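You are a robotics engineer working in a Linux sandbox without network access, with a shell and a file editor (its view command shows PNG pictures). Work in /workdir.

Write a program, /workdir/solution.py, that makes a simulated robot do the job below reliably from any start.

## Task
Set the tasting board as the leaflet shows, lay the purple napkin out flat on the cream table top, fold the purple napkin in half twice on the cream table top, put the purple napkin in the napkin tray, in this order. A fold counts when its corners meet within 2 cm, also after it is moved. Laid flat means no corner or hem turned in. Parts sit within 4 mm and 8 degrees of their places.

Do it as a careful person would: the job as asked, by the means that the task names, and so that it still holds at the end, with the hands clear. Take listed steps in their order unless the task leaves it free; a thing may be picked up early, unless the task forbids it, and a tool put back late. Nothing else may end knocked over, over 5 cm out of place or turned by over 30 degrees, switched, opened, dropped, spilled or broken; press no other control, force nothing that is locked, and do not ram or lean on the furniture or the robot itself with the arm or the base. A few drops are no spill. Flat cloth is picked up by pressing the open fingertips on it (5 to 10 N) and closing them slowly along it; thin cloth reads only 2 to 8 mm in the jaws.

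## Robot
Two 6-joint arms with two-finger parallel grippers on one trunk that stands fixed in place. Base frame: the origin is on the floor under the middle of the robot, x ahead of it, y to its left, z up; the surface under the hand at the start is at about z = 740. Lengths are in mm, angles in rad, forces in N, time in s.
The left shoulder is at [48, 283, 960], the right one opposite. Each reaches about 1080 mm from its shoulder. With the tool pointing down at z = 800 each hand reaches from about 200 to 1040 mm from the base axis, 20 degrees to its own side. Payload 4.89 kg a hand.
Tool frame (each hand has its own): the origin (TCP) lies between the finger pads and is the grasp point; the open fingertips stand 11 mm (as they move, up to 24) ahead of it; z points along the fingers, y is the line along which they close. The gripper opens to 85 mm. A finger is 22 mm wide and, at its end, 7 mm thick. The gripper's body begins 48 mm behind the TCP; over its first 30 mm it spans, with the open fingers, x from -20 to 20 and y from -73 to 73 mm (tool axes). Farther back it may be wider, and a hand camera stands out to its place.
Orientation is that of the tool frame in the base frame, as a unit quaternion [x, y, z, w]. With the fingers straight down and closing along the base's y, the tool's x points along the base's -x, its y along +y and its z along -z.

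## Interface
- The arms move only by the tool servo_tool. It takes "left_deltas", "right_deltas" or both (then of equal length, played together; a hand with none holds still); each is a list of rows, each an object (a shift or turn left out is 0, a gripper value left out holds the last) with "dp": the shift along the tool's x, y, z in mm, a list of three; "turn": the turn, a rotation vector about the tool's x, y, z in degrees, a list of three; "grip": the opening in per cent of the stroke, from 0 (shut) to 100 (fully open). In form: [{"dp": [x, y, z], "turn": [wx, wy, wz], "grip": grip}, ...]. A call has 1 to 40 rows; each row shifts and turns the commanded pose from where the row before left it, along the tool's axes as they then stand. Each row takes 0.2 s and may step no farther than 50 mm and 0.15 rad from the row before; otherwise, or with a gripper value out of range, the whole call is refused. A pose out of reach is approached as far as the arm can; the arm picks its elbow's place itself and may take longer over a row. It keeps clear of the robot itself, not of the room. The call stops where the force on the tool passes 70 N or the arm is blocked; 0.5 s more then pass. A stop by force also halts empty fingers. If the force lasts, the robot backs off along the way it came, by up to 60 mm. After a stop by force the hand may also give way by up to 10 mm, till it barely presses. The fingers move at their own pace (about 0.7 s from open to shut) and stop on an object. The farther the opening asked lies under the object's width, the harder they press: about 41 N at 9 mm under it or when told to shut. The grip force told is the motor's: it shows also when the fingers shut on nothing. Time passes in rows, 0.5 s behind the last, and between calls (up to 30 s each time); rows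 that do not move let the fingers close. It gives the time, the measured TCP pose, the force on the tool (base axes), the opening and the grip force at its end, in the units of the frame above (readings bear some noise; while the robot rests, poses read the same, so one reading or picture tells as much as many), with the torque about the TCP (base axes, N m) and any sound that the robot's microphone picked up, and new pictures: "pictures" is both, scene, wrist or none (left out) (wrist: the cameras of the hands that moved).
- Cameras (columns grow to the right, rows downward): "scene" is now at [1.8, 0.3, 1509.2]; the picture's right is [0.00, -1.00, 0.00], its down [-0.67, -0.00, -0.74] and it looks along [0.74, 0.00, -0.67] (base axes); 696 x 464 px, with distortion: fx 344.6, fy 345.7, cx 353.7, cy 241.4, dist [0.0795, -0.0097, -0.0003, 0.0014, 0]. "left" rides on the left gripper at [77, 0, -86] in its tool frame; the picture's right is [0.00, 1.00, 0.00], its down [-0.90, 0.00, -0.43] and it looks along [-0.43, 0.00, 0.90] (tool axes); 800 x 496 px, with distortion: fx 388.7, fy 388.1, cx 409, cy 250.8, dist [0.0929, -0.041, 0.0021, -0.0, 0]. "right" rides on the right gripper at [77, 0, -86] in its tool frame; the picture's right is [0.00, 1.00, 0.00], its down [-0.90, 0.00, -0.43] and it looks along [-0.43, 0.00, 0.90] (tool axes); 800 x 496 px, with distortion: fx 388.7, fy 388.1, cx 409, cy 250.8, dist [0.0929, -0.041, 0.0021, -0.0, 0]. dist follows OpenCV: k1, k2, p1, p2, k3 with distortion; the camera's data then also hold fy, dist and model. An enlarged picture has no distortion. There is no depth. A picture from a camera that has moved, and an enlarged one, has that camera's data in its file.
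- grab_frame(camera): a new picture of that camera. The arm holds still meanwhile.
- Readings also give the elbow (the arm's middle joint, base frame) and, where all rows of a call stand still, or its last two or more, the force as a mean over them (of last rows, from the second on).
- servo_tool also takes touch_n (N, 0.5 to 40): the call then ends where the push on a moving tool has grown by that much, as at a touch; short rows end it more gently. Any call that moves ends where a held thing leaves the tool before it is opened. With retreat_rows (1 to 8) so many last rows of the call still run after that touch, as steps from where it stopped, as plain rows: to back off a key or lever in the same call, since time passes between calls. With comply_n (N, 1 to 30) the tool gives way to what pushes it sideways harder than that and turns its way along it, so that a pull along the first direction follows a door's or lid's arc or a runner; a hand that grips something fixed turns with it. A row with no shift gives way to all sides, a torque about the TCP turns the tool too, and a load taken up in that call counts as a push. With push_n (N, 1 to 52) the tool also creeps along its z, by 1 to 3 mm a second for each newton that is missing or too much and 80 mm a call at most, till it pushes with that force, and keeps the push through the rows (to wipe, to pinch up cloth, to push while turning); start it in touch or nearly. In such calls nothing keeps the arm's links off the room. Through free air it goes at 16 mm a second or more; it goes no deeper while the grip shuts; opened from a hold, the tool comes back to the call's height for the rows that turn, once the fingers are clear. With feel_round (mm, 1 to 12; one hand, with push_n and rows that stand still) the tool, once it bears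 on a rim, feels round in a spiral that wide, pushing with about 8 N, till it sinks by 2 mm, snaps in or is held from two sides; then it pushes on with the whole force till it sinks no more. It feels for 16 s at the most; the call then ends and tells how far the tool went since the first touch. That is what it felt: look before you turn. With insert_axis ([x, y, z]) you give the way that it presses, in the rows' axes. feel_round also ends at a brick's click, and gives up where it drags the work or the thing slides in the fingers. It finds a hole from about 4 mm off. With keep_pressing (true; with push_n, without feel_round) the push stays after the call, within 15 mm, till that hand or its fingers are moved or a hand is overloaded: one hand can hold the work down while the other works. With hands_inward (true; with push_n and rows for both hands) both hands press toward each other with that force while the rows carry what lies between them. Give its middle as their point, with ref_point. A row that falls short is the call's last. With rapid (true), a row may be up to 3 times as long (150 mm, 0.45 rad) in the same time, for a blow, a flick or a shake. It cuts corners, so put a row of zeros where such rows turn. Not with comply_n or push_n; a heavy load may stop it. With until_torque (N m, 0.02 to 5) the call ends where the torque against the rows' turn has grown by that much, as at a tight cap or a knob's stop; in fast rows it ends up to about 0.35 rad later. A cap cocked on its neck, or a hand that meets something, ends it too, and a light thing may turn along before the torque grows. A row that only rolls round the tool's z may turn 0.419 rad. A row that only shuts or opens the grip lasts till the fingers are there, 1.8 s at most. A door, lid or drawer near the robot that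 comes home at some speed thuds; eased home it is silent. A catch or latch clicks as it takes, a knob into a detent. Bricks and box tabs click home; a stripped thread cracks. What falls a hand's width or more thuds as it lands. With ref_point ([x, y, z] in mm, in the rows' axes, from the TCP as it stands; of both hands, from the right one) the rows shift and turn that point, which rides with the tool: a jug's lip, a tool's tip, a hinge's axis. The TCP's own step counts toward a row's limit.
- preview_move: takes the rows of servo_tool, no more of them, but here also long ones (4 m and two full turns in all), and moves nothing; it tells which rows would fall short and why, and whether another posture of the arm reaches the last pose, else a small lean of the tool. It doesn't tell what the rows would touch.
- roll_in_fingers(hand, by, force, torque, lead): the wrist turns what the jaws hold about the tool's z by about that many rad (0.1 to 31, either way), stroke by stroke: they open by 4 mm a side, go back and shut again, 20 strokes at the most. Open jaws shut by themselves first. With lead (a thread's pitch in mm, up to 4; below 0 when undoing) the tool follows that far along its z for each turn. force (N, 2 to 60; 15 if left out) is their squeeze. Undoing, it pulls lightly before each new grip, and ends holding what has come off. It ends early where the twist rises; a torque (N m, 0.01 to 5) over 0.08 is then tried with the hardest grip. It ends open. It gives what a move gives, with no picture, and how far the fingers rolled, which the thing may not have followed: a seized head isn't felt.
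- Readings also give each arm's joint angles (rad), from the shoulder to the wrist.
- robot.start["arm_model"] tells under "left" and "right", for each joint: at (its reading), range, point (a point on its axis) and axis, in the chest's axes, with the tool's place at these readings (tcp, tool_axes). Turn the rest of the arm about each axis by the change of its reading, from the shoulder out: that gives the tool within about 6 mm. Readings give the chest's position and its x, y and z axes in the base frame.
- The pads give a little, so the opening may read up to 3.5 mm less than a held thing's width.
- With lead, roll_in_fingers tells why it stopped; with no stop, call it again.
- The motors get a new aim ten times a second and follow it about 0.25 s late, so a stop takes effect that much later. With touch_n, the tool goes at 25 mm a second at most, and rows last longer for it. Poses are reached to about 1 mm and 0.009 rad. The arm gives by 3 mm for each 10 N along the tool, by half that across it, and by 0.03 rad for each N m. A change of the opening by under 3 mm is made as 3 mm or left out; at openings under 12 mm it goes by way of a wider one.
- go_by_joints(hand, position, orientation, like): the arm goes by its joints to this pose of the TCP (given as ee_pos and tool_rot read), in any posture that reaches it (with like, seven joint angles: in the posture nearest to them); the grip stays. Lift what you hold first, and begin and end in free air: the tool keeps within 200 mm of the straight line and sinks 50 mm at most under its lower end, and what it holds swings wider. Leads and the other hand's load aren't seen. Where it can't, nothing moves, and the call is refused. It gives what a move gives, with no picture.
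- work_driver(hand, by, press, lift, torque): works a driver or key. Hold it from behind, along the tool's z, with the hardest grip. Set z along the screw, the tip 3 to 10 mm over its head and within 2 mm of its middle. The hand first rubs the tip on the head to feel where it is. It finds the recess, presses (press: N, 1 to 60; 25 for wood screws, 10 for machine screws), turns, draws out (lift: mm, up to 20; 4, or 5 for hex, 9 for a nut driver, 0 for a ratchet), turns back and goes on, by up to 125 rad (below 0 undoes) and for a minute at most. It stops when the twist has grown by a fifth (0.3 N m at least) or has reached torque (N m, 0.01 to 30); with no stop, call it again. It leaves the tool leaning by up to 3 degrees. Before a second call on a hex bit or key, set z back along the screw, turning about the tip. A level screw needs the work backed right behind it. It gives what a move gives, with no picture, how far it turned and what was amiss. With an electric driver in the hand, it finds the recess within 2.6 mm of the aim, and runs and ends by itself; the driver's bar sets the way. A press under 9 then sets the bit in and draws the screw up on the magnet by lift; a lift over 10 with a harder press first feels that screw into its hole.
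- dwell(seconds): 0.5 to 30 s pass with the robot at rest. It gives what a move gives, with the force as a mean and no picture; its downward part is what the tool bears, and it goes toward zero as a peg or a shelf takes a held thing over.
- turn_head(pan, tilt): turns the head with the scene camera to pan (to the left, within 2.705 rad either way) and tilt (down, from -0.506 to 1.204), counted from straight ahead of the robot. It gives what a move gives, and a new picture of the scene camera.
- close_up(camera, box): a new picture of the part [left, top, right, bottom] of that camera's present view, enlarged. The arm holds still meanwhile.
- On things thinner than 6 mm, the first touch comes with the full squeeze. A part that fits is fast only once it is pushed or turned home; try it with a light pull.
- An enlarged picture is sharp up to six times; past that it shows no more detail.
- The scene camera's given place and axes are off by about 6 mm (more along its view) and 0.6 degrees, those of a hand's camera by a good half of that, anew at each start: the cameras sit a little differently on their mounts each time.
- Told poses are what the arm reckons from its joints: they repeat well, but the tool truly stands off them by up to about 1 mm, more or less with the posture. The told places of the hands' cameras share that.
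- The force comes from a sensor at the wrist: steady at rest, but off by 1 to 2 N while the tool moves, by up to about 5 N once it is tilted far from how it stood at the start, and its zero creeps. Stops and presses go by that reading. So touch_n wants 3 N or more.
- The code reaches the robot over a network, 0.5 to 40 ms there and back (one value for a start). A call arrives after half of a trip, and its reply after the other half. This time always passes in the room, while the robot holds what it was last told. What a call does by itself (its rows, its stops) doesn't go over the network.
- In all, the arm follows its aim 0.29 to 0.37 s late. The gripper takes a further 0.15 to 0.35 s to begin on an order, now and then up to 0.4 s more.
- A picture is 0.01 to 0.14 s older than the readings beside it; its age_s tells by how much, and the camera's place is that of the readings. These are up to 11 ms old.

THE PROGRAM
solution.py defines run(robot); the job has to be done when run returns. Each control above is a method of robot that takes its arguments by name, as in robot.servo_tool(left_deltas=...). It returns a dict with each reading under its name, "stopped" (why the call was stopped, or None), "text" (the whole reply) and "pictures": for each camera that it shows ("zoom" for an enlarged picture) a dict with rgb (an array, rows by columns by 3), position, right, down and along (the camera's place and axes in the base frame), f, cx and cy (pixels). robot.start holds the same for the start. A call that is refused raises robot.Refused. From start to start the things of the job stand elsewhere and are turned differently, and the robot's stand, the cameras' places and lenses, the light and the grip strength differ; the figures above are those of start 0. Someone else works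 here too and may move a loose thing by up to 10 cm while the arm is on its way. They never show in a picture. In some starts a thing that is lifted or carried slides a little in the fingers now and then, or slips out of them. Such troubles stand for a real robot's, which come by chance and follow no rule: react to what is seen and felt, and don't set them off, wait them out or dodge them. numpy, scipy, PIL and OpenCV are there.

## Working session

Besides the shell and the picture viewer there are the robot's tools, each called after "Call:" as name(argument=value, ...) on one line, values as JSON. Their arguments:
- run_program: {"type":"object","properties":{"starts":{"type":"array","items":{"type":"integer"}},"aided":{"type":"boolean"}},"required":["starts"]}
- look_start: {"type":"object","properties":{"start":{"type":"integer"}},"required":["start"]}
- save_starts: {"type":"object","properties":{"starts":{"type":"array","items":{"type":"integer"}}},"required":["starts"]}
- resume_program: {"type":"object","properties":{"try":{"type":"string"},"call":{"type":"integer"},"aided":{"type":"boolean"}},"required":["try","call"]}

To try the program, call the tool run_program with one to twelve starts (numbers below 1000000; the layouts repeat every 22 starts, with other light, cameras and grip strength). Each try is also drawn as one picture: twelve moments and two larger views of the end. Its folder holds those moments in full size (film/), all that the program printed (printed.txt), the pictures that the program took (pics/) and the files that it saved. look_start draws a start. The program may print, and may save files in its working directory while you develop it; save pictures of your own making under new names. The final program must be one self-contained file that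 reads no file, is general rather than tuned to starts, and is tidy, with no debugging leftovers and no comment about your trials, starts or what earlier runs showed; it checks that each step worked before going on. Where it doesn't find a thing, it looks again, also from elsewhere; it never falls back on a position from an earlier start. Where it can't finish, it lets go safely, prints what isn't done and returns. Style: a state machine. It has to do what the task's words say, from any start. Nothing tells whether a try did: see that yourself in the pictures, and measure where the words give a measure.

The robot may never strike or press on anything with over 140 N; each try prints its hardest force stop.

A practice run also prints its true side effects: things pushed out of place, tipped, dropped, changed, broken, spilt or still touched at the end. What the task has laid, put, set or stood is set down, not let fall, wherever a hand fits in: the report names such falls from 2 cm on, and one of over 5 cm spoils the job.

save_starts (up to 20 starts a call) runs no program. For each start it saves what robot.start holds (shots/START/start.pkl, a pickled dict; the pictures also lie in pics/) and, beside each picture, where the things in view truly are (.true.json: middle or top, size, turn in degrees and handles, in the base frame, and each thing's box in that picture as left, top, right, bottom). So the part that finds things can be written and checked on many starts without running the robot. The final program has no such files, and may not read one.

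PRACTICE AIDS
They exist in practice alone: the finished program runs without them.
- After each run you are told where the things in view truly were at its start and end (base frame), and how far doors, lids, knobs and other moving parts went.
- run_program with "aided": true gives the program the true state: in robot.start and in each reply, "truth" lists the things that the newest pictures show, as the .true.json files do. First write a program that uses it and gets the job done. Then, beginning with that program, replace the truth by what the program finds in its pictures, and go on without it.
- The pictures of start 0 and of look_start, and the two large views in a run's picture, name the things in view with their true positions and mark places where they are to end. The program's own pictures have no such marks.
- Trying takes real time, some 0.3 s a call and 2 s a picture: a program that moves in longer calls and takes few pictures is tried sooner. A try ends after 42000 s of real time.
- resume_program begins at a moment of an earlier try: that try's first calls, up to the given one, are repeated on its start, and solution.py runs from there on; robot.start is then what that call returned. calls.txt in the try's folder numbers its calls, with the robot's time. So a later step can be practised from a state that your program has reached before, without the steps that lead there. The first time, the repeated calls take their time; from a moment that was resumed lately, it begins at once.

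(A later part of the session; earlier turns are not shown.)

View /workdir/pics/sc0.png

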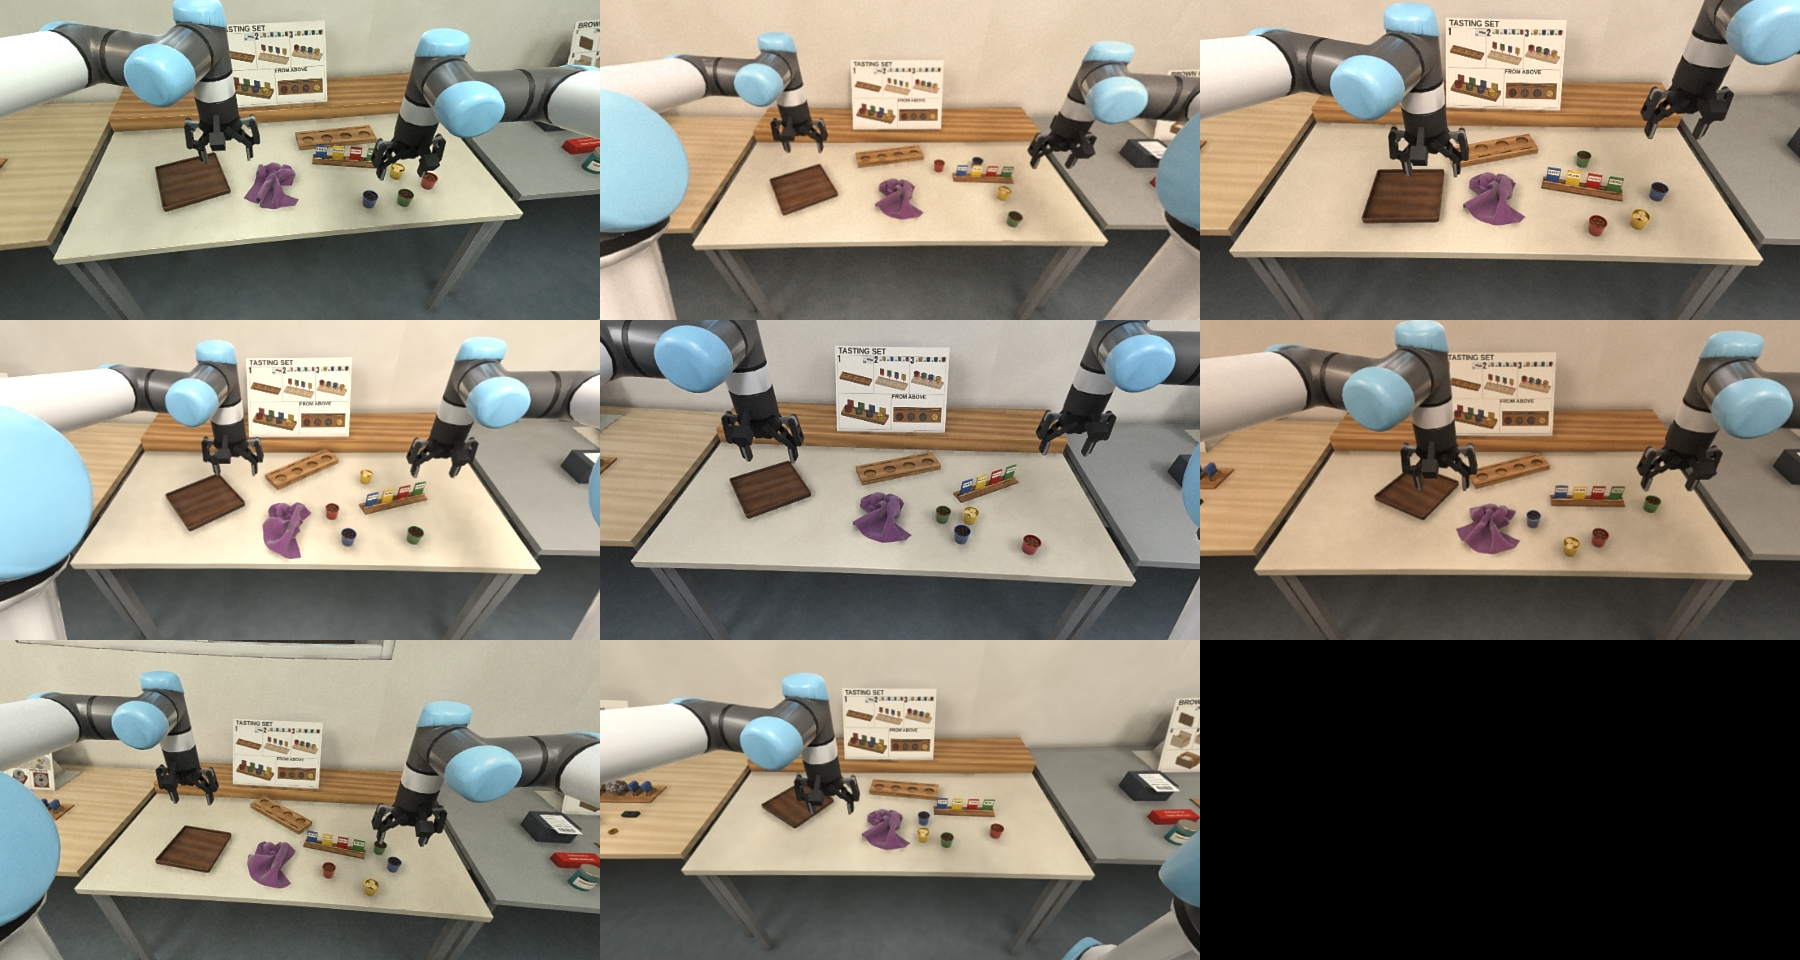

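View /workdir/pics/sc1.png

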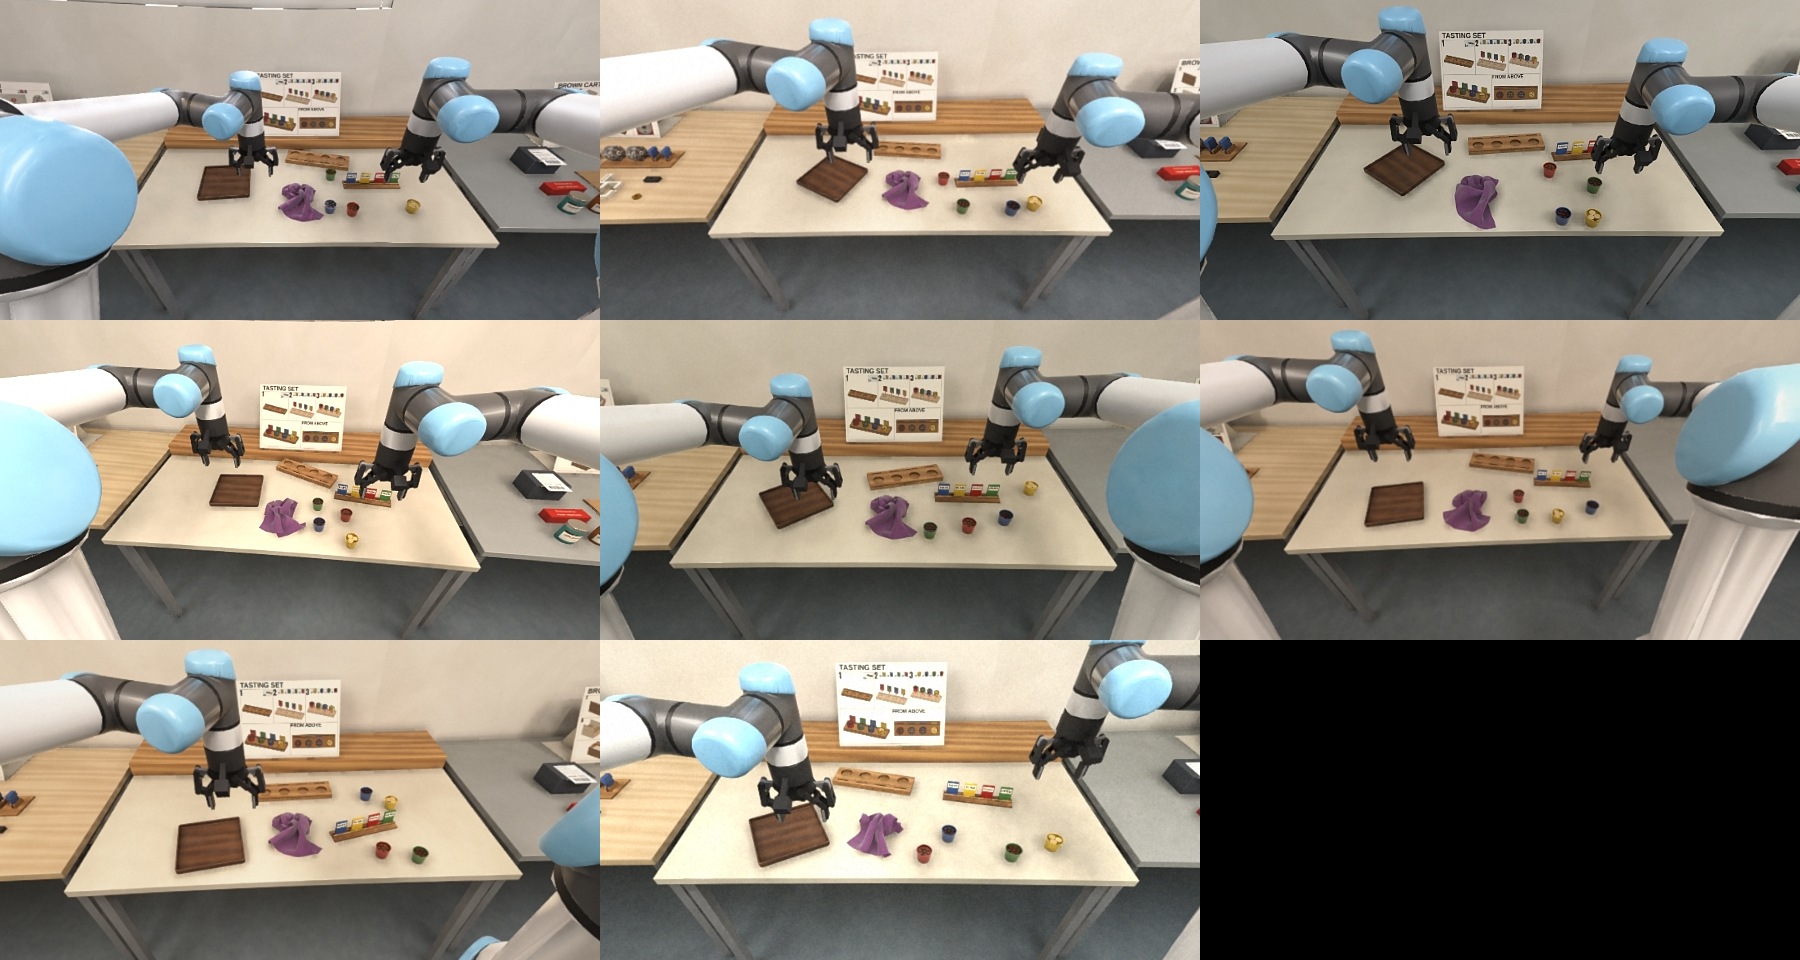

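```bash
cd /workdir; mkdir -p dev; cat > dev/base0.py <<'EOF'
import numpy as np, cv2
from scipy.spatial.transform import Rotation as Rot
DOWN = Rot.from_quat([0,1,0,0])
def down(yaw=0.0, pitch=0.0):
    """fingers down, turned by yaw (deg) about the vertical; pitch tips the fingers forward"""
    return Rot.from_euler('z',yaw,degrees=True)*Rot.from_euler('y',-pitch,degrees=True)*DOWN
class Bot:
    def __init__(s,robot):
        s.r=robot; s.last=robot.start
    def pose(s,h): return np.array(s.last[h+'_ee_pos']),Rot.from_quat(s.last[h+'_tool_rot'])
    def rows(s,h,p1,R1,n=None,step=45,grip=None):
        p0,R0=s.pose(h); p1=np.array(p1,float)
        rv=(R0.inv()*R1).as_rotvec()
        if n is None: n=max(1,int(np.ceil(max(np.linalg.norm(p1-p0)/step,np.linalg.norm(rv)/0.14))))
        out=[]
        for i in range(n):
            Ri=R0*Rot.from_rotvec(rv*i/n)
            row={'dp':Ri.inv().apply((p1-p0)/n).tolist(),'turn':np.degrees(rv/n).tolist()}
            if grip is not None: row['grip']=grip
            out.append(row)
        return out
    def move(s,h,p,R=None,grip=None,step=45,**kw):
        if R is None: R=s.pose(h)[1]
        s.last=s.r.servo_tool(**{h+'_deltas':s.rows(h,p,R,step=step,grip=grip)},**kw)
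        q,Q=s.pose(h)
        print(h,'->',np.round(p,1),'at',q,'rot err',round(np.degrees((Q.inv()*R).magnitude()),2),'F',s.last[h+'_force'],'w',s.last[h+'_grip_width'],s.last['stopped'],'t',s.last['time_s'])
        return s.last
EOF
cat dev/base0.py > solution.py; cat >> solution.py <<'EOF'
import time
def run(robot):
    b=Bot(robot)
    print([x for x in dir(robot) if not x.startswith('_')])
    print(robot.start.get('truth'))
    r=robot.close_up(camera='scene',box=[305,88,428,184])
    print(r['text']); print({k:(v if k!='rgb' else v.shape) for k,v in r['pictures']['zoom'].items()})
    r=b.move('left',[1000,82,900],down(0),pictures='wrist'); print(r['text'])
    b.move('left',[1000,0,960],down(0,50),pictures='wrist')
    b.move('left',[730,0,960],down(0),pictures='wrist')
    b.move('left',[650,400,1050],down(0))
    b.move('right',[700,-307,850],down(0,20),pictures='wrist')
    b.move('right',[780,-307,880],down(0),pictures='wrist')
    robot.close_up(camera='right',box=[200,100,600,348])
    b.move('right',[780,-307,880],down(90),pictures='both')
EOF
```

```text
(no output)
```

Call:
run_program(starts=[0], aided=true)

```text
start 0: the program ran to its end; ended at 16 s after 9 calls; force stops 0; side effects: none; picture: runs/002_start0/film.png
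truly, at the start (base frame, mm): tasting board middle [964.0, 82.0, 751.0], turned -86.0 degrees; tasting cup middle [692.0, -174.0, 759.0], turned 87.0 degrees; name sign middle [779.0, -337.0, 778.0], turned -91.0 degrees; tasting cup middle [911.0, -376.0, 759.0], turned 99.0 degrees; name sign middle [778.0, -397.0, 778.0], turned -91.0 degrees; tasting cup middle [782.0, -113.0, 759.0], turned -113.0 degrees; name sign middle [781.0, -217.0, 778.0], turned -91.0 degrees; tasting cup middle [672.0, -400.0, 759.0], turned -98.0 degrees; name sign middle [780.0, -277.0, 778.0], turned -91.0 degrees; purple napkin middle [735.0, 0.0, 759.0], its own corners [[830.0, 10.0, 741.0], [753.0, -41.0, 741.0], [618.0, -38.0, 741.0], [683.0, 93.0, 741.0]], 25% lying open; cream table top top [860.0, 0.0, 740.0], turned -90.0 degrees; napkin tray top [733.0, 373.0, 745.0], turned -105.0 degrees; napkin tray middle [733.0, 373.0, 750.0], turned -105.0 degrees; sign holder middle [780.0, -307.0, 748.0], turned -91.0 degrees
truly, at the end (base frame, mm): tasting board middle [964.0, 82.0, 751.0], turned -86.0 degrees; tasting cup middle [692.0, -174.0, 759.0], turned 87.0 degrees; name sign middle [779.0, -337.0, 778.0], turned -91.0 degrees; tasting cup middle [911.0, -376.0, 759.0], turned 99.0 degrees; name sign middle [778.0, -397.0, 778.0], turned -91.0 degrees; tasting cup middle [782.0, -113.0, 759.0], turned -113.0 degrees; name sign middle [781.0, -217.0, 778.0], turned -91.0 degrees; tasting cup middle [672.0, -400.0, 759.0], turned -98.0 degrees; name sign middle [780.0, -277.0, 778.0], turned -91.0 degrees; purple napkin middle [735.0, 0.0, 759.0], its own corners [[830.0, 10.0, 741.0], [753.0, -41.0, 741.0], [618.0, -38.0, 741.0], [683.0, 93.0, 741.0]], 25% lying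 open; cream table top top [860.0, 0.0, 740.0], turned -90.0 degrees; napkin tray top [733.0, 373.0, 745.0], turned -105.0 degrees; sign holder middle [780.0, -307.0, 748.0], turned -91.0 degrees; napkin tray middle [733.0, 373.0, 750.0], turned -105.0 degrees
0]], 'lies_open': 0.25}, {'name': 'cream table top', 'top': [860.0, 0.0, 740.0], 'size': [1320.0, 560.0], 'yaw': -90.0}, {'name': 'napkin tray', 'top': [733.0, 373.0, 745.0], 'size': [200.0, 200.0], 'yaw': -105.0}, {'name': 'napkin tray', 'centre': [733.0, 373.0, 750.0], 'size': [210.0, 210.0, 20.0], 'yaw': -105.0, 'tilt': 0, 'foot_top_z': [740.0, 760.0]}, {'name': 'sign holder', 'centre': [780.0, -307.0, 748.0], 'size': [240.0, 50.0, 16.0], 'yaw': -91.0, 'tilt': 0, 'foot_top_z': [740.0, 756.0]}]
4.90 times; it has an f, cx and cy of its own
{'position': array([1.8000e+00, 2.0000e-01, 1.5092e+03]), 'right': array([ 0.0038, -1.    ,  0.    ]), 'down': array([-0.6711, -0.0025, -0.7414]), 'along': array([ 0.7414,  0.0028, -0.6711]), 'f': 1689.9, 'cx': 286.0, 'cy': 738.4, 'age_s': 0.029, 'rgb': (460, 696, 3)}
left -> [1000   82  900] at [906.4 125.4 943.9] rot err 0.26 F [-0.5, -0.4, 0.2] w 85.1 None t 2.3
time_s: 2.3
left_ee_pos: [906.4, 125.4, 943.9]
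left_tool_rot: [0.001, 1.0, 0.0, 0.002]
left_force: [-0.5, -0.4, 0.2]
left_torque: [0.06, -0.07, 0.01]
left_grip_width: 85.1
left_grasp_force: 0.0
left_joint angles: [0.185, 1.281, 0.0, 0.019, 1.306, 1.571, 0.183]
left_elbow: [459.1, 338.1, 1081.0]
left hand out of reach, approached as far as the arm can: row 7 (row 7: joint 3 at its end (1 is at the shoulder); short by 26.0 mm and 0.0 rad)
right_ee_pos: [655.1, -397.9, 1067.8]
right_tool_rot: [0.0, 1.0, 0.0, 0.0]
right_force: [0.0, 0.0, 0.2]
right_torque: [0.01, 0.01, -0.01]
right_grip_width: 85.1
right_grasp_force: 0.0
right_joint angles: [-0.188, 0.222, 0.0, 1.515, 1.738, 1.571, -0.19]
right_elbow: [153.0, -431.1, 1375.0]
left joints allow a turn about the tool's z of: [3.142, -2.793]
chest position: [-0.1, -0.0, 960.2]
chest axes: [[1.0, -0.0001, 0.0001], [0.0001, 1.0, 0.0001], [-0.0001, -0.0001, 1.0]]
head pan, tilt: [0.003, 0.737]
left -> [1000    0  960] at [1.0003e+03 6.0000e-01 9.6030e+02] rot err 0.33 F [-0.7, -1.7, -0.3] w 85.1 None t 4.4
left -> [730   0 960] at [ 7.301e+02 -4.000e-01  9.586e+02] rot err 0.58 F [-0.6, -0.3, 0.5] w 85.1 None t 6.5
left -> [ 650  400 1050] at [ 649.1  400.2 1051.1] rot err 0.43 F [-0.5, -0.5, 0.4] w 85.1 None t 9.3
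right -> [ 700 -307  850] at [ 699.9 -307.3  850.6] rot err 0.3 F [-0.4, 0.2, -0.2] w 85.1 None t 11.2
right -> [ 780 -307  880] at [ 779.8 -306.7  879.8] rot err 0.28 F [0.3, -0.1, 0.3] w 85.1 None t 12.7
right -> [ 780 -307  880] at [ 779.8 -306.8  880.2] rot err 0.32 F [-0.3, 0.4, 0.1] w 85.1 None t 15.8
```

```bash
cd /workdir; ls -R runs/002_start0; cat runs/002_start0/calls.txt; head -c 600 runs/002_start0/printed.txt
```

```text
runs/002_start0:
calls.txt
film
film.png
pics
printed.txt
solution.py

runs/002_start0/film:
00_0s.png
01_0s.png
02_7s.png
03_7s.png
04_7s.png
05_13s.png
06_13s.png
07_16s.png
08_16s.png
09_16s.png
10_16s.png
11_16s.png

runs/002_start0/pics:
000_left.json
000_left.png
000_right.json
000_right.png
000_scene.json
000_scene.png
001_zoom.json
001_zoom.png
002_left.json
002_left.png
003_left.json
003_left.png
004_left.json
004_left.png
007_right.json
007_right.png
008_right.json
008_right.png
010_zoom.json
010_zoom.png
011_right.json
011_right.png
011_scene.json
011_scene.png
1 0.1 s close_up
2 2.3 s servo_tool
3 4.4 s servo_tool
4 6.5 s servo_tool
5 9.3 s servo_tool
6 11.2 s servo_tool
7 12.7 s servo_tool
8 12.7 s close_up
9 15.8 s servo_tool
['Refused', 'start']
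[{'name': 'tasting board', 'centre': [964.0, 82.0, 751.0], 'size': [300.0, 90.0, 22.0], 'yaw': -86.0, 'tilt': 0, 'foot_top_z': [740.0, 762.0]}, {'name': 'tasting cup', 'centre': [692.0, -174.0, 759.0], 'size': [48.0, 48.0, 38.0], 'yaw': 87.0, 'tilt': 0, 'foot_top_z': [740.0, 778.0]}, {'name': 'name sign', 'centre': [779.0, -337.0, 778.0], 'size': [40.0, 5.0, 60.0], 'yaw': -91.0, 'tilt': 0, 'foot_top_z': [748.0, 808.0]}, {'name': 'tasting cup', 'centre': [911.0, -376.0, 759.0], 'size': [48.0, 48.0, 38.0], 'yaw': 99.0, 'tilt': 0, 'foot_top_z': [740.0, 778.0]}, {'name': 'name
```

View /workdir/runs/002_start0/film.png

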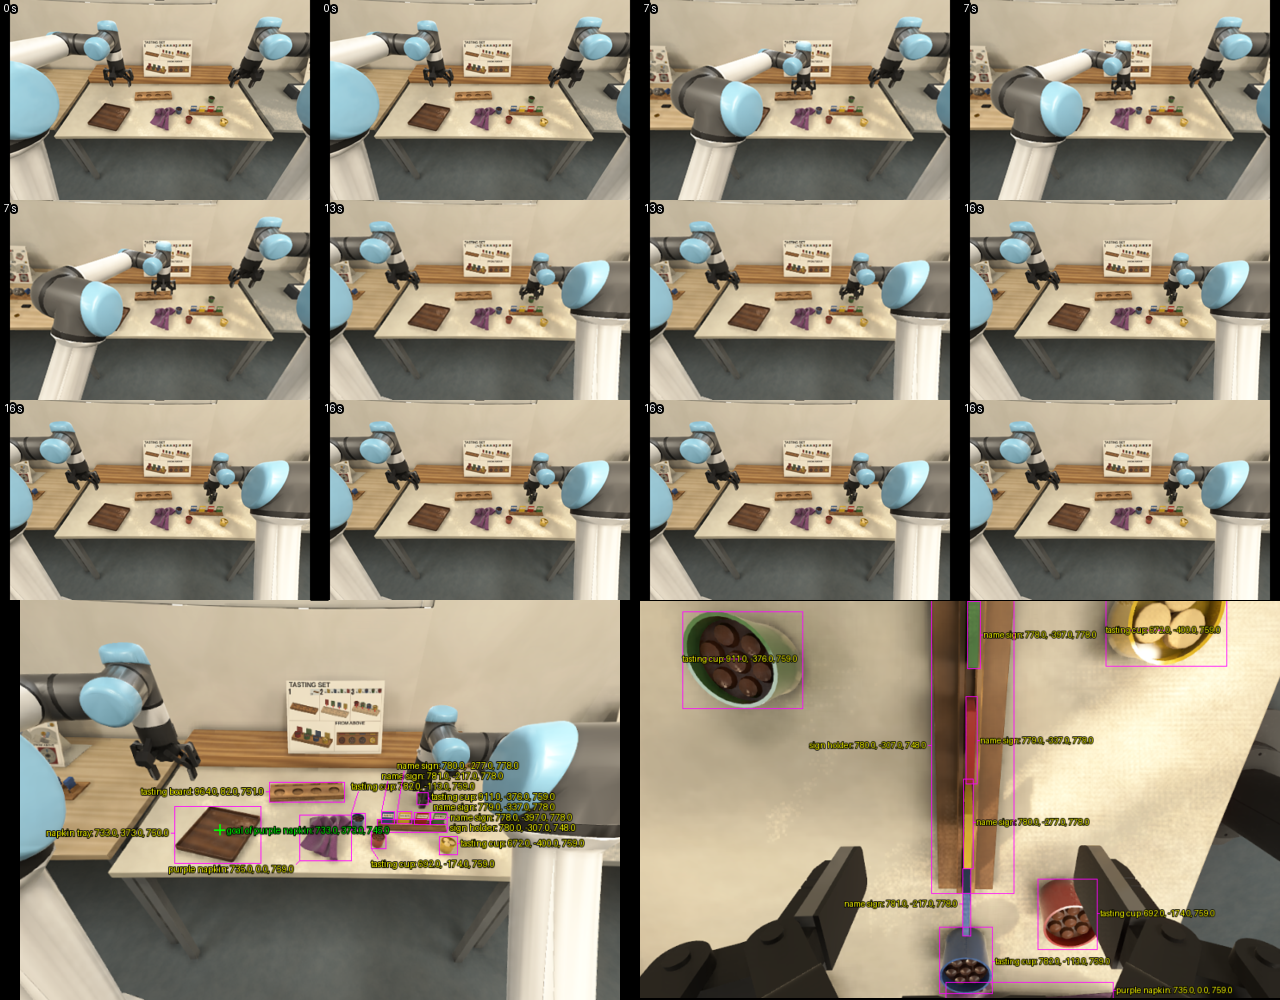

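View /workdir/runs/002_start0/pics/001_zoom.png

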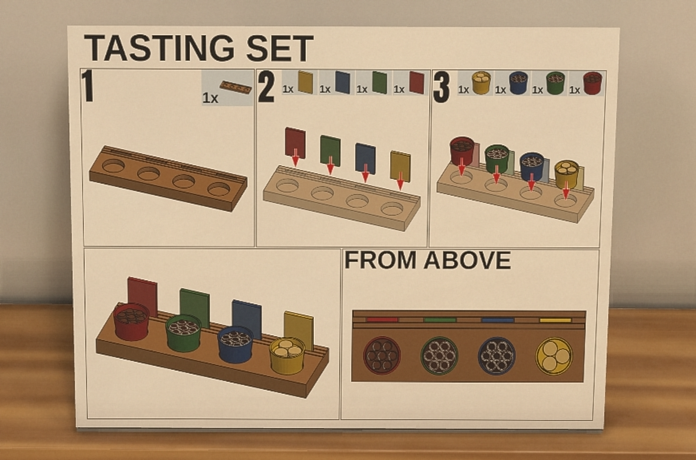

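```bash
cd /workdir; python3 -c "
import cv2,numpy as np
p='runs/002_start0/pics/'
ims=[cv2.imread(p+n+'.png') for n in ['002_left','003_left','004_left','007_right']]
cv2.imwrite('pics/a.png',np.vstack([np.hstack(ims[:2]),np.hstack(ims[2:])]))
"
```

```text
(no output)
```

View /workdir/pics/a.png

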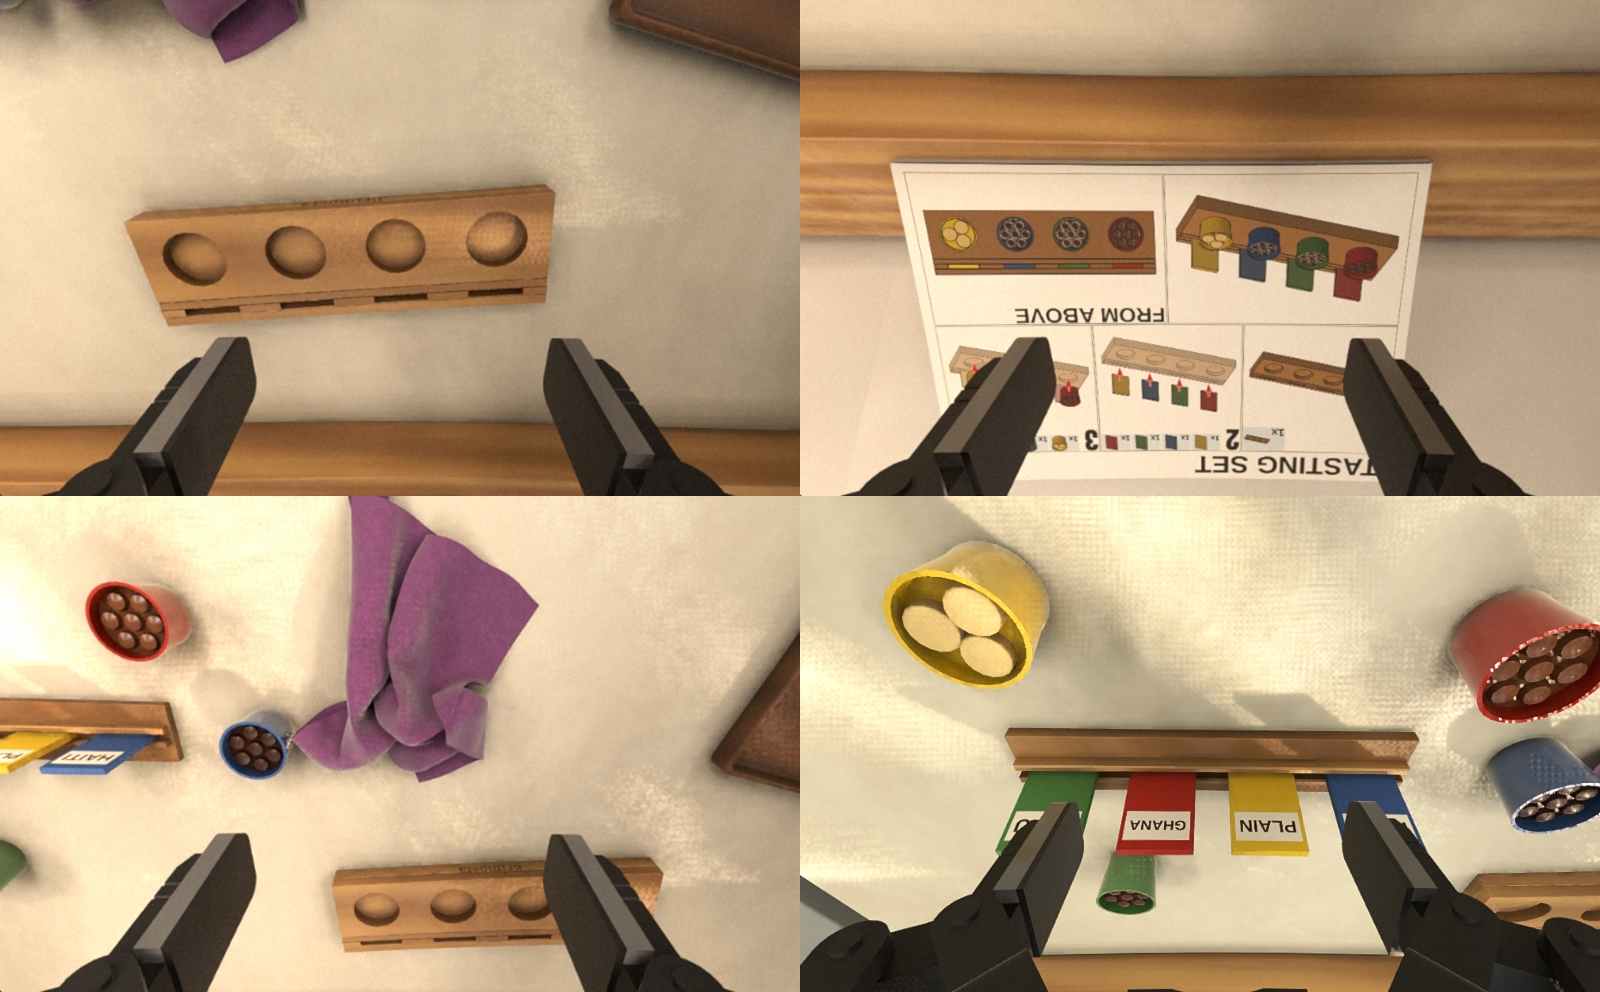

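```bash
cd /workdir; cat > dev/geo.py <<'EOF'
import numpy as np, cv2, json
class Cam:
    def __init__(s,d,rgb=None):
        s.p=np.array(d['position'],float); s.R=np.array([d['right'],d['down'],d['along']],float)
        s.K=np.array([[d['f'],0,d['cx']],[0,d.get('fy',d['f']),d['cy']],[0,0,1.]]); s.dist=np.array(d.get('dist',np.zeros(5)),float); s.rgb=d.get('rgb',rgb)
    def px(s,P):
        P=np.asarray(P,float); q=(P.reshape(-1,3)-s.p)@s.R.T
        x,y=q[:,0]/q[:,2],q[:,1]/q[:,2]; k1,k2,p1,p2,k3=s.dist; r2=x*x+y*y; g=1+k1*r2+k2*r2**2+k3*r2**3
        u=x*g+2*p1*x*y+p2*(r2+2*x*x); v=y*g+p1*(r2+2*y*y)+2*p2*x*y
        return np.stack([u*s.K[0,0]+s.K[0,2],v*s.K[1,1]+s.K[1,2]],-1).reshape(P.shape[:-1]+(2,))
    def at(s,uv,z):
        n=cv2.undistortPoints(np.array(uv,float).reshape(-1,1,2),s.K,s.dist).reshape(-1,2)
        d=np.c_[n,np.ones(len(n))]@s.R
        return s.p+d*((z-s.p[2])/d[:,2])[:,None]
def load(path):
    return Cam(json.load(open(path+'.json')),cv2.imread(path+'.png')[:,:,::-1].copy())
def ortho(c,centre,yaw,w,h,z,res=0.25):
    a=np.radians(yaw); ex=np.array([np.cos(a),np.sin(a)]); ey=np.array([-ex[1],ex[0]])
    u,v=np.meshgrid(np.arange(-w/2,w/2,res),np.arange(h/2,-h/2,-res))
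    P=np.dstack([centre[0]+u*ex[0]+v*ey[0],centre[1]+u*ex[1]+v*ey[1],np.full(u.shape,z)])
    m=c.px(P).astype(np.float32)
    return cv2.remap(c.rgb,m[...,0],m[...,1],cv2.INTER_CUBIC)
EOF
python3 -c "
import json,numpy as np
def tilt(p,h):
    s=np.array([60,420 if h=='l' else -420]); d=np.hypot(*(p[:2]-s))
    for t in range(0,75):
        a=np.radians(t)
        r=d-242*np.sin(a)-100*np.cos(a); z=p[2]+242*np.cos(a)-100*np.sin(a)-960
        if np.hypot(r,z)<808: return t
    return 99
for i in range(20):
    t=json.load(open(f'shots/{i}/pics/000_scene.true.json'))['things']
    b=[x for x in t if x['name']=='tasting board'][0]
    a=np.radians(b['yaw']); ex=np.array([np.cos(a),np.sin(a),0]); ey=np.array([-ex[1],ex[0],0]); c=np.array(b['centre'])
    out=[]
    for v,z in((32,80),(-10,70)):
        out.append([(tilt(c+ex*u+ey*v+[0,0,z],'l'),tilt(c+ex*u+ey*v+[0,0,z],'r')) for u in(-105,-35,35,105)])
    print(i,b['yaw'],out)
"
cat dev/base0.py > solution.py; cat >> solution.py <<'EOF'
def run(robot):
    b=Bot(robot)
    b.move('left',[965,82,860],down(0,25.6),pictures='wrist')
    robot.close_up(camera='left',box=[0,60,400,308])
    b.move('left',[930,150,800],down(-50,55),pictures='wrist')
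    robot.close_up(camera='left',box=[200,60,600,308])
    b.move('left',[650,400,1050],down(0))
    b.move('right',[780,-307,900],down(0),pictures='wrist')
    b.move('right',[840,-307,880],down(150),pictures='wrist')
    b.move('right',[780,-420,830],down(90,40),pictures='wrist')
EOF
```

```text
0 -86.0 [[(14, 99), (20, 99), (28, 45), (41, 34)], [(4, 99), (10, 41), (17, 29), (27, 21)]]
1 105.0 [[(99, 28), (99, 30), (31, 33), (19, 38)], [(99, 46), (99, 49), (47, 99), (28, 99)]]
2 -93.0 [[(48, 99), (99, 99), (99, 99), (99, 99)], [(29, 99), (34, 99), (43, 99), (99, 55)]]
3 -118.0 [[(99, 99), (99, 40), (99, 24), (99, 13)], [(99, 50), (99, 28), (99, 15), (99, 5)]]
4 -88.0 [[(99, 26), (99, 22), (99, 20), (99, 20)], [(99, 14), (99, 11), (99, 9), (99, 9)]]
5 -79.0 [[(37, 99), (99, 99), (99, 99), (99, 99)], [(24, 99), (37, 46), (99, 38), (99, 34)]]
6 108.0 [[(99, 21), (30, 22), (16, 24), (5, 29)], [(99, 34), (42, 36), (25, 39), (13, 47)]]
7 -54.0 [[(21, 59), (41, 99), (99, 99), (99, 99)], [(14, 32), (32, 37), (99, 44), (99, 99)]]
8 -69.0 [[(23, 99), (39, 99), (99, 99), (99, 99)], [(14, 46), (27, 41), (50, 39), (99, 39)]]
9 -67.0 [[(28, 99), (50, 99), (99, 99), (99, 99)], [(19, 33), (35, 32), (99, 33), (99, 35)]]
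10 54.0 [[(10, 27), (15, 99), (22, 99), (30, 99)], [(20, 33), (26, 99), (34, 99), (48, 99)]]
11 -98.0 [[(46, 99), (99, 99), (99, 41), (99, 29)], [(28, 99), (34, 41), (43, 27), (99, 17)]]
12 77.0 [[(99, 12), (99, 20), (99, 30), (99, 48)], [(99, 21), (99, 31), (99, 46), (99, 99)]]
13 -96.0 [[(99, 99), (99, 99), (99, 37), (99, 28)], [(36, 99), (47, 35), (99, 24), (99, 16)]]
14 -85.0 [[(33, 99), (48, 46), (99, 36), (99, 30)], [(21, 38), (31, 29), (49, 22), (99, 18)]]
15 64.0 [[(33, 21), (33, 40), (36, 99), (40, 99)], [(99, 30), (99, 99), (99, 99), (99, 99)]]
16 -77.0 [[(26, 47), (42, 39), (99, 35), (99, 33)], [(16, 29), (29, 24), (50, 21), (99, 19)]]
17 77.0 [[(99, 6), (56, 14), (41, 25), (35, 40)], [(99, 15), (99, 24), (99, 37), (99, 99)]]
18 -88.0 [[(39, 99), (99, 48), (99, 36), (99, 30)], [(25, 41), (36, 30), (99, 23), (99, 17)]]
19 77.0 [[(25, 21), (21, 36), (19, 99), (18, 99)], [(40, 32), (34, 99), (31, 99), (30, 99)]]
```

Call:
run_program(starts=[0], aided=true)

```text
start 0: the program ran to its end; ended at 17 s after 8 calls; force stops 0; side effects: none; picture: runs/003_start0/film.png
truly, at the start (base frame, mm): tasting board middle [964.0, 82.0, 751.0], turned -86.0 degrees; tasting cup middle [692.0, -174.0, 759.0], turned 87.0 degrees; name sign middle [779.0, -337.0, 778.0], turned -91.0 degrees; tasting cup middle [911.0, -376.0, 759.0], turned 99.0 degrees; name sign middle [778.0, -397.0, 778.0], turned -91.0 degrees; tasting cup middle [782.0, -113.0, 759.0], turned -113.0 degrees; name sign middle [781.0, -217.0, 778.0], turned -91.0 degrees; tasting cup middle [672.0, -400.0, 759.0], turned -98.0 degrees; name sign middle [780.0, -277.0, 778.0], turned -91.0 degrees; purple napkin middle [735.0, 0.0, 759.0], its own corners [[830.0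, 10.0, 741.0], [753.0, -41.0, 741.0], [618.0, -38.0, 741.0], [683.0, 93.0, 741.0]], 25% lying open; cream table top top [860.0, 0.0, 740.0], turned -90.0 degrees; napkin tray top [733.0, 373.0, 745.0], turned -105.0 degrees; napkin tray middle [733.0, 373.0, 750.0], turned -105.0 degrees; sign holder middle [780.0, -307.0, 748.0], turned -91.0 degrees
truly, at the end (base frame, mm): tasting board middle [964.0, 82.0, 751.0], turned -86.0 degrees; tasting cup middle [692.0, -174.0, 759.0], turned 87.0 degrees; name sign middle [779.0, -337.0, 778.0], turned -91.0 degrees; tasting cup middle [911.0, -376.0, 759.0], turned 99.0 degrees; name sign middle [778.0, -397.0, 778.0], turned -91.0 degrees; tasting cup middle [782.0, -113.0, 759.0], turned -113.0 degrees; name sign middle [781.0, -217.0, 778.0], turned -91.0 degrees; tasting cup middle [672.0, -400.0, 759.0], turned -98.0 degrees; name sign middle [780.0, -277.0, 778.0], turned -91.0 degrees; purple napkin middle [735.0, 0.0, 759.0], its own corners [[830.0, 10.0, 741.0], [753.0, -41.0, 741.0], [618.0, -38.0, 741.0], [683.0, 93.0, 741.0]], 25% lying open; cream table top top [860.0, 0.0, 740.0], turned -90.0 degrees; napkin tray top [733.0, 373.0, 745.0], turned -105.0 degrees; sign holder middle [780.0, -307.0, 748.0], turned -91.0 degrees; napkin tray middle [733.0, 373.0, 750.0], turned -105.0 degrees
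left -> [965  82 860] at [964.9  82.2 859.7] rot err 0.3 F [-0.4, -0.5, -0.2] w 85.1 None t 2.6
left -> [930 150 800] at [930.  150.1 800.3] rot err 0.35 F [-0.9, -1.7, -0.4] w 85.1 None t 5.0
left -> [ 650  400 1050] at [ 650.1  399.8 1051.1] rot err 0.28 F [0.0, -0.7, 0.0] w 85.1 None t 7.9
right -> [ 780 -307  900] at [ 779.7 -306.7  900. ] rot err 0.16 F [0.3, -0.2, 0.4] w 85.1 None t 9.8
right -> [ 840 -307  880] at [ 840.4 -307.1  880.6] rot err 0.3 F [-0.1, -0.1, 0.5] w 85.1 None t 14.2
right -> [ 780 -420  830] at [ 780.3 -420.3  829.9] rot err 0.13 F [1.3, 1.9, 0.5] w 85.1 None t 16.7
```

```bash
cd /workdir; ls runs/003_start0/pics | tr '\n' ' '; python3 -c "
import sys; sys.path.insert(0,'dev')
from geo import *
import glob
p='runs/003_start0/pics/'
fs=sorted(glob.glob(p+'*.png'))[3:]
print(fs)
ims=[cv2.imread(f) for f in fs]
c=load(fs[0][:-4])
o=ortho(c,(964,82),-86,400,124,758)[:,:,::-1]
cv2.imwrite('pics/a.png',np.vstack([o,np.hstack([ims[1],ims[3]]),np.hstack([ims[5],ims[6]])]))
"
```

```text
000_left.json 000_left.png 000_right.json 000_right.png 000_scene.json 000_scene.png 001_left.json 001_left.png 002_zoom.json 002_zoom.png 003_left.json 003_left.png 004_zoom.json 004_zoom.png 007_right.json 007_right.png 008_right.json 008_right.png 010_right.json 010_right.png ['runs/003_start0/pics/001_left.png', 'runs/003_start0/pics/002_zoom.png', 'runs/003_start0/pics/003_left.png', 'runs/003_start0/pics/004_zoom.png', 'runs/003_start0/pics/007_right.png', 'runs/003_start0/pics/008_right.png', 'runs/003_start0/pics/010_right.png']
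```

View /workdir/pics/a.png

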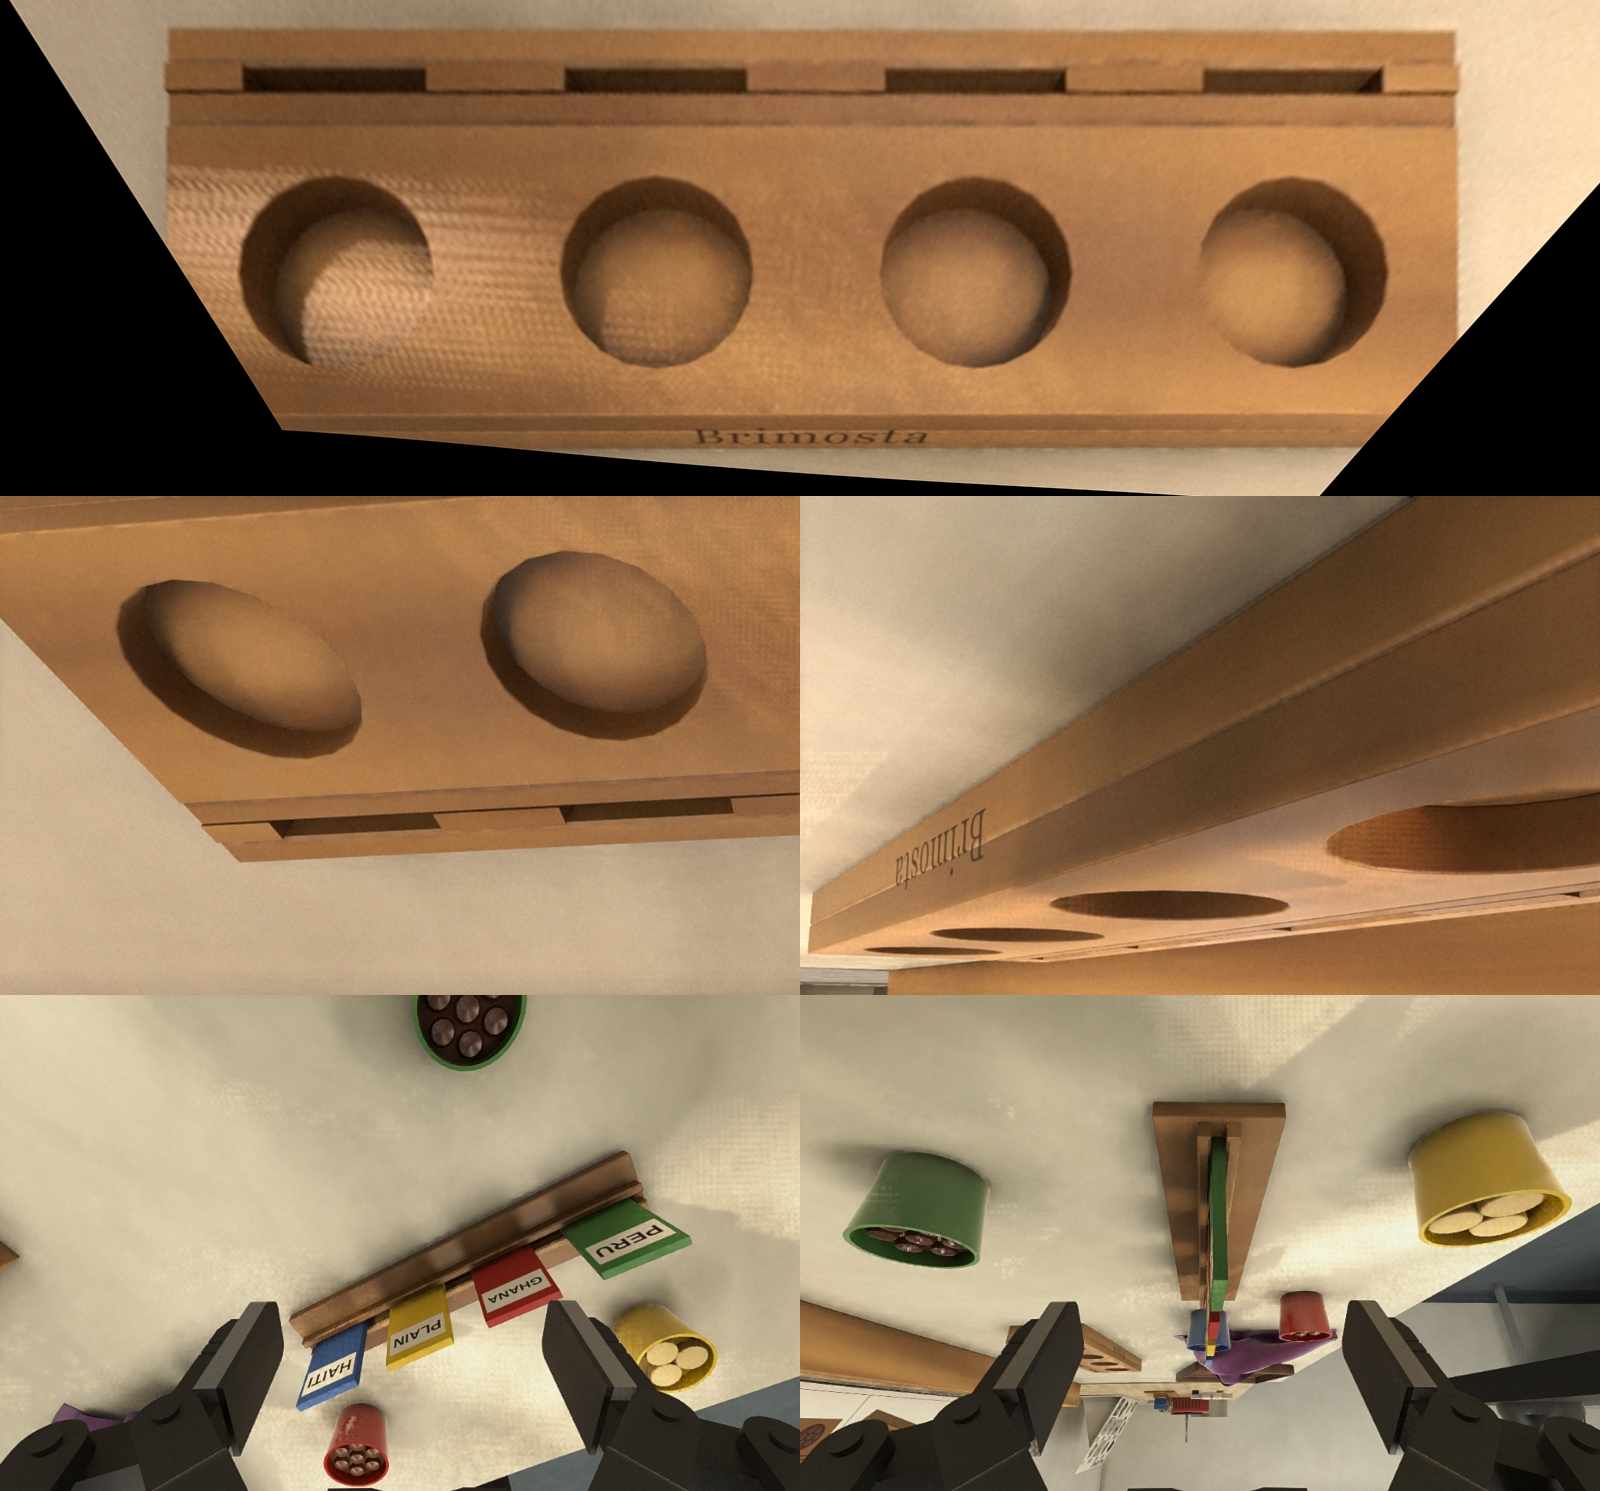

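```bash
cd /workdir; cat >> dev/base0.py <<'EOF'
    def raw(s,h,rows,**kw):
        s.last=s.r.servo_tool(**{h+'_deltas':rows},**kw)
        print(' raw',h,s.last[h+'_ee_pos'],'F',s.last[h+'_force'],'w',s.last[h+'_grip_width'],s.last[h+'_grasp_force'],s.last['stopped'],'t',s.last['time_s'])
        return s.last
    def truth(s,name):
        for t in s.last.get('truth',[]):
            if t['name']==name: return t
    def nap(s):
        t=s.truth('purple napkin'); print('   nap',t and (t['own_corners'],t['lies_open'],t['top_z'])); return t
    def pinch(s,h,xy,yaw,op=45,push=7,z=775,n=8):
        s.move(h,[xy[0],xy[1],z+50],down(yaw),grip=op)
        s.move(h,[xy[0],xy[1],z],down(yaw),grip=op)
        s.raw(h,[{'dp':[0,0,5]}]*8,touch_n=4)
        s.raw(h,[{}]*3,push_n=push)
        r=s.raw(h,[{'grip':op*(1-(i+1)/n)} for i in range(n)]+[{}]*3,push_n=push,pictures='wrist')
        return r
EOF
cat dev/base0.py > solution.py; cat >> solution.py <<'EOF'
import time
def run(robot):
    b=Bot(robot)
    t=b.nap(); c=np.array(t['own_corners'][3])
    d=np.array(t['centre'])-c; d=d[:2]/np.linalg.norm(d[:2]); yaw=np.degrees(np.arctan2(d[1],d[0]))+90
    print(yaw)
    t0=time.time()
    r=b.pinch('left',c[:2]+d*22,yaw,op=40); print(r['text']); b.nap()
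    p,R=b.pose('left')
    b.move('left',p+[0,0,40],pictures='wrist',step=15); b.nap()
    b.move('left',[700,150,1220],pictures='both',step=25); b.nap()
    b.last=robot.dwell(seconds=2); b.nap()
    b.move('left',[700,200,1250],down(0),pictures='both',step=25); b.nap()
    print('wall',time.time()-t0)
    # board drag
    bd=b.truth('tasting board'); a=np.radians(bd['yaw']); ex=np.array([np.cos(a),np.sin(a),0]); ey=np.array([-ex[1],ex[0],0])
    w=np.array(bd['centre'])+ex*112.5-ey*12
    R=down(22,30); z=R.apply([0,0,1]); x=R.apply([1,0,0])
    tip=np.array([w[0],w[1],775.]); tcp=tip-24*z-11*x
    b.move('left',[700,420,1250],down(0),step=25)
    b.move('right',tcp+[0,0,80],R,grip=0)
    b.move('right',tcp,R,pictures='wrist')
    b.move('right',tcp-[0,0,40],R,touch_n=4,step=5,pictures='wrist')
    b.raw('right',[{}]*3)
    p,_=b.pose('right')
    b.move('right',p+[0,0,3],R)
    b.move('right',p+[-50,-20,3],R,step=10,pictures='wrist'); print(b.truth('tasting board'))
    b.move('right',p+[-200,0,3],R,step=20,pictures='both'); print(b.truth('tasting board'))
    b.move('right',p+[-200,0,100],R,step=20,pictures='both'); print(b.truth('tasting board'))
    print('wall',time.time()-t0)
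EOF
```

```text
(no output)
```

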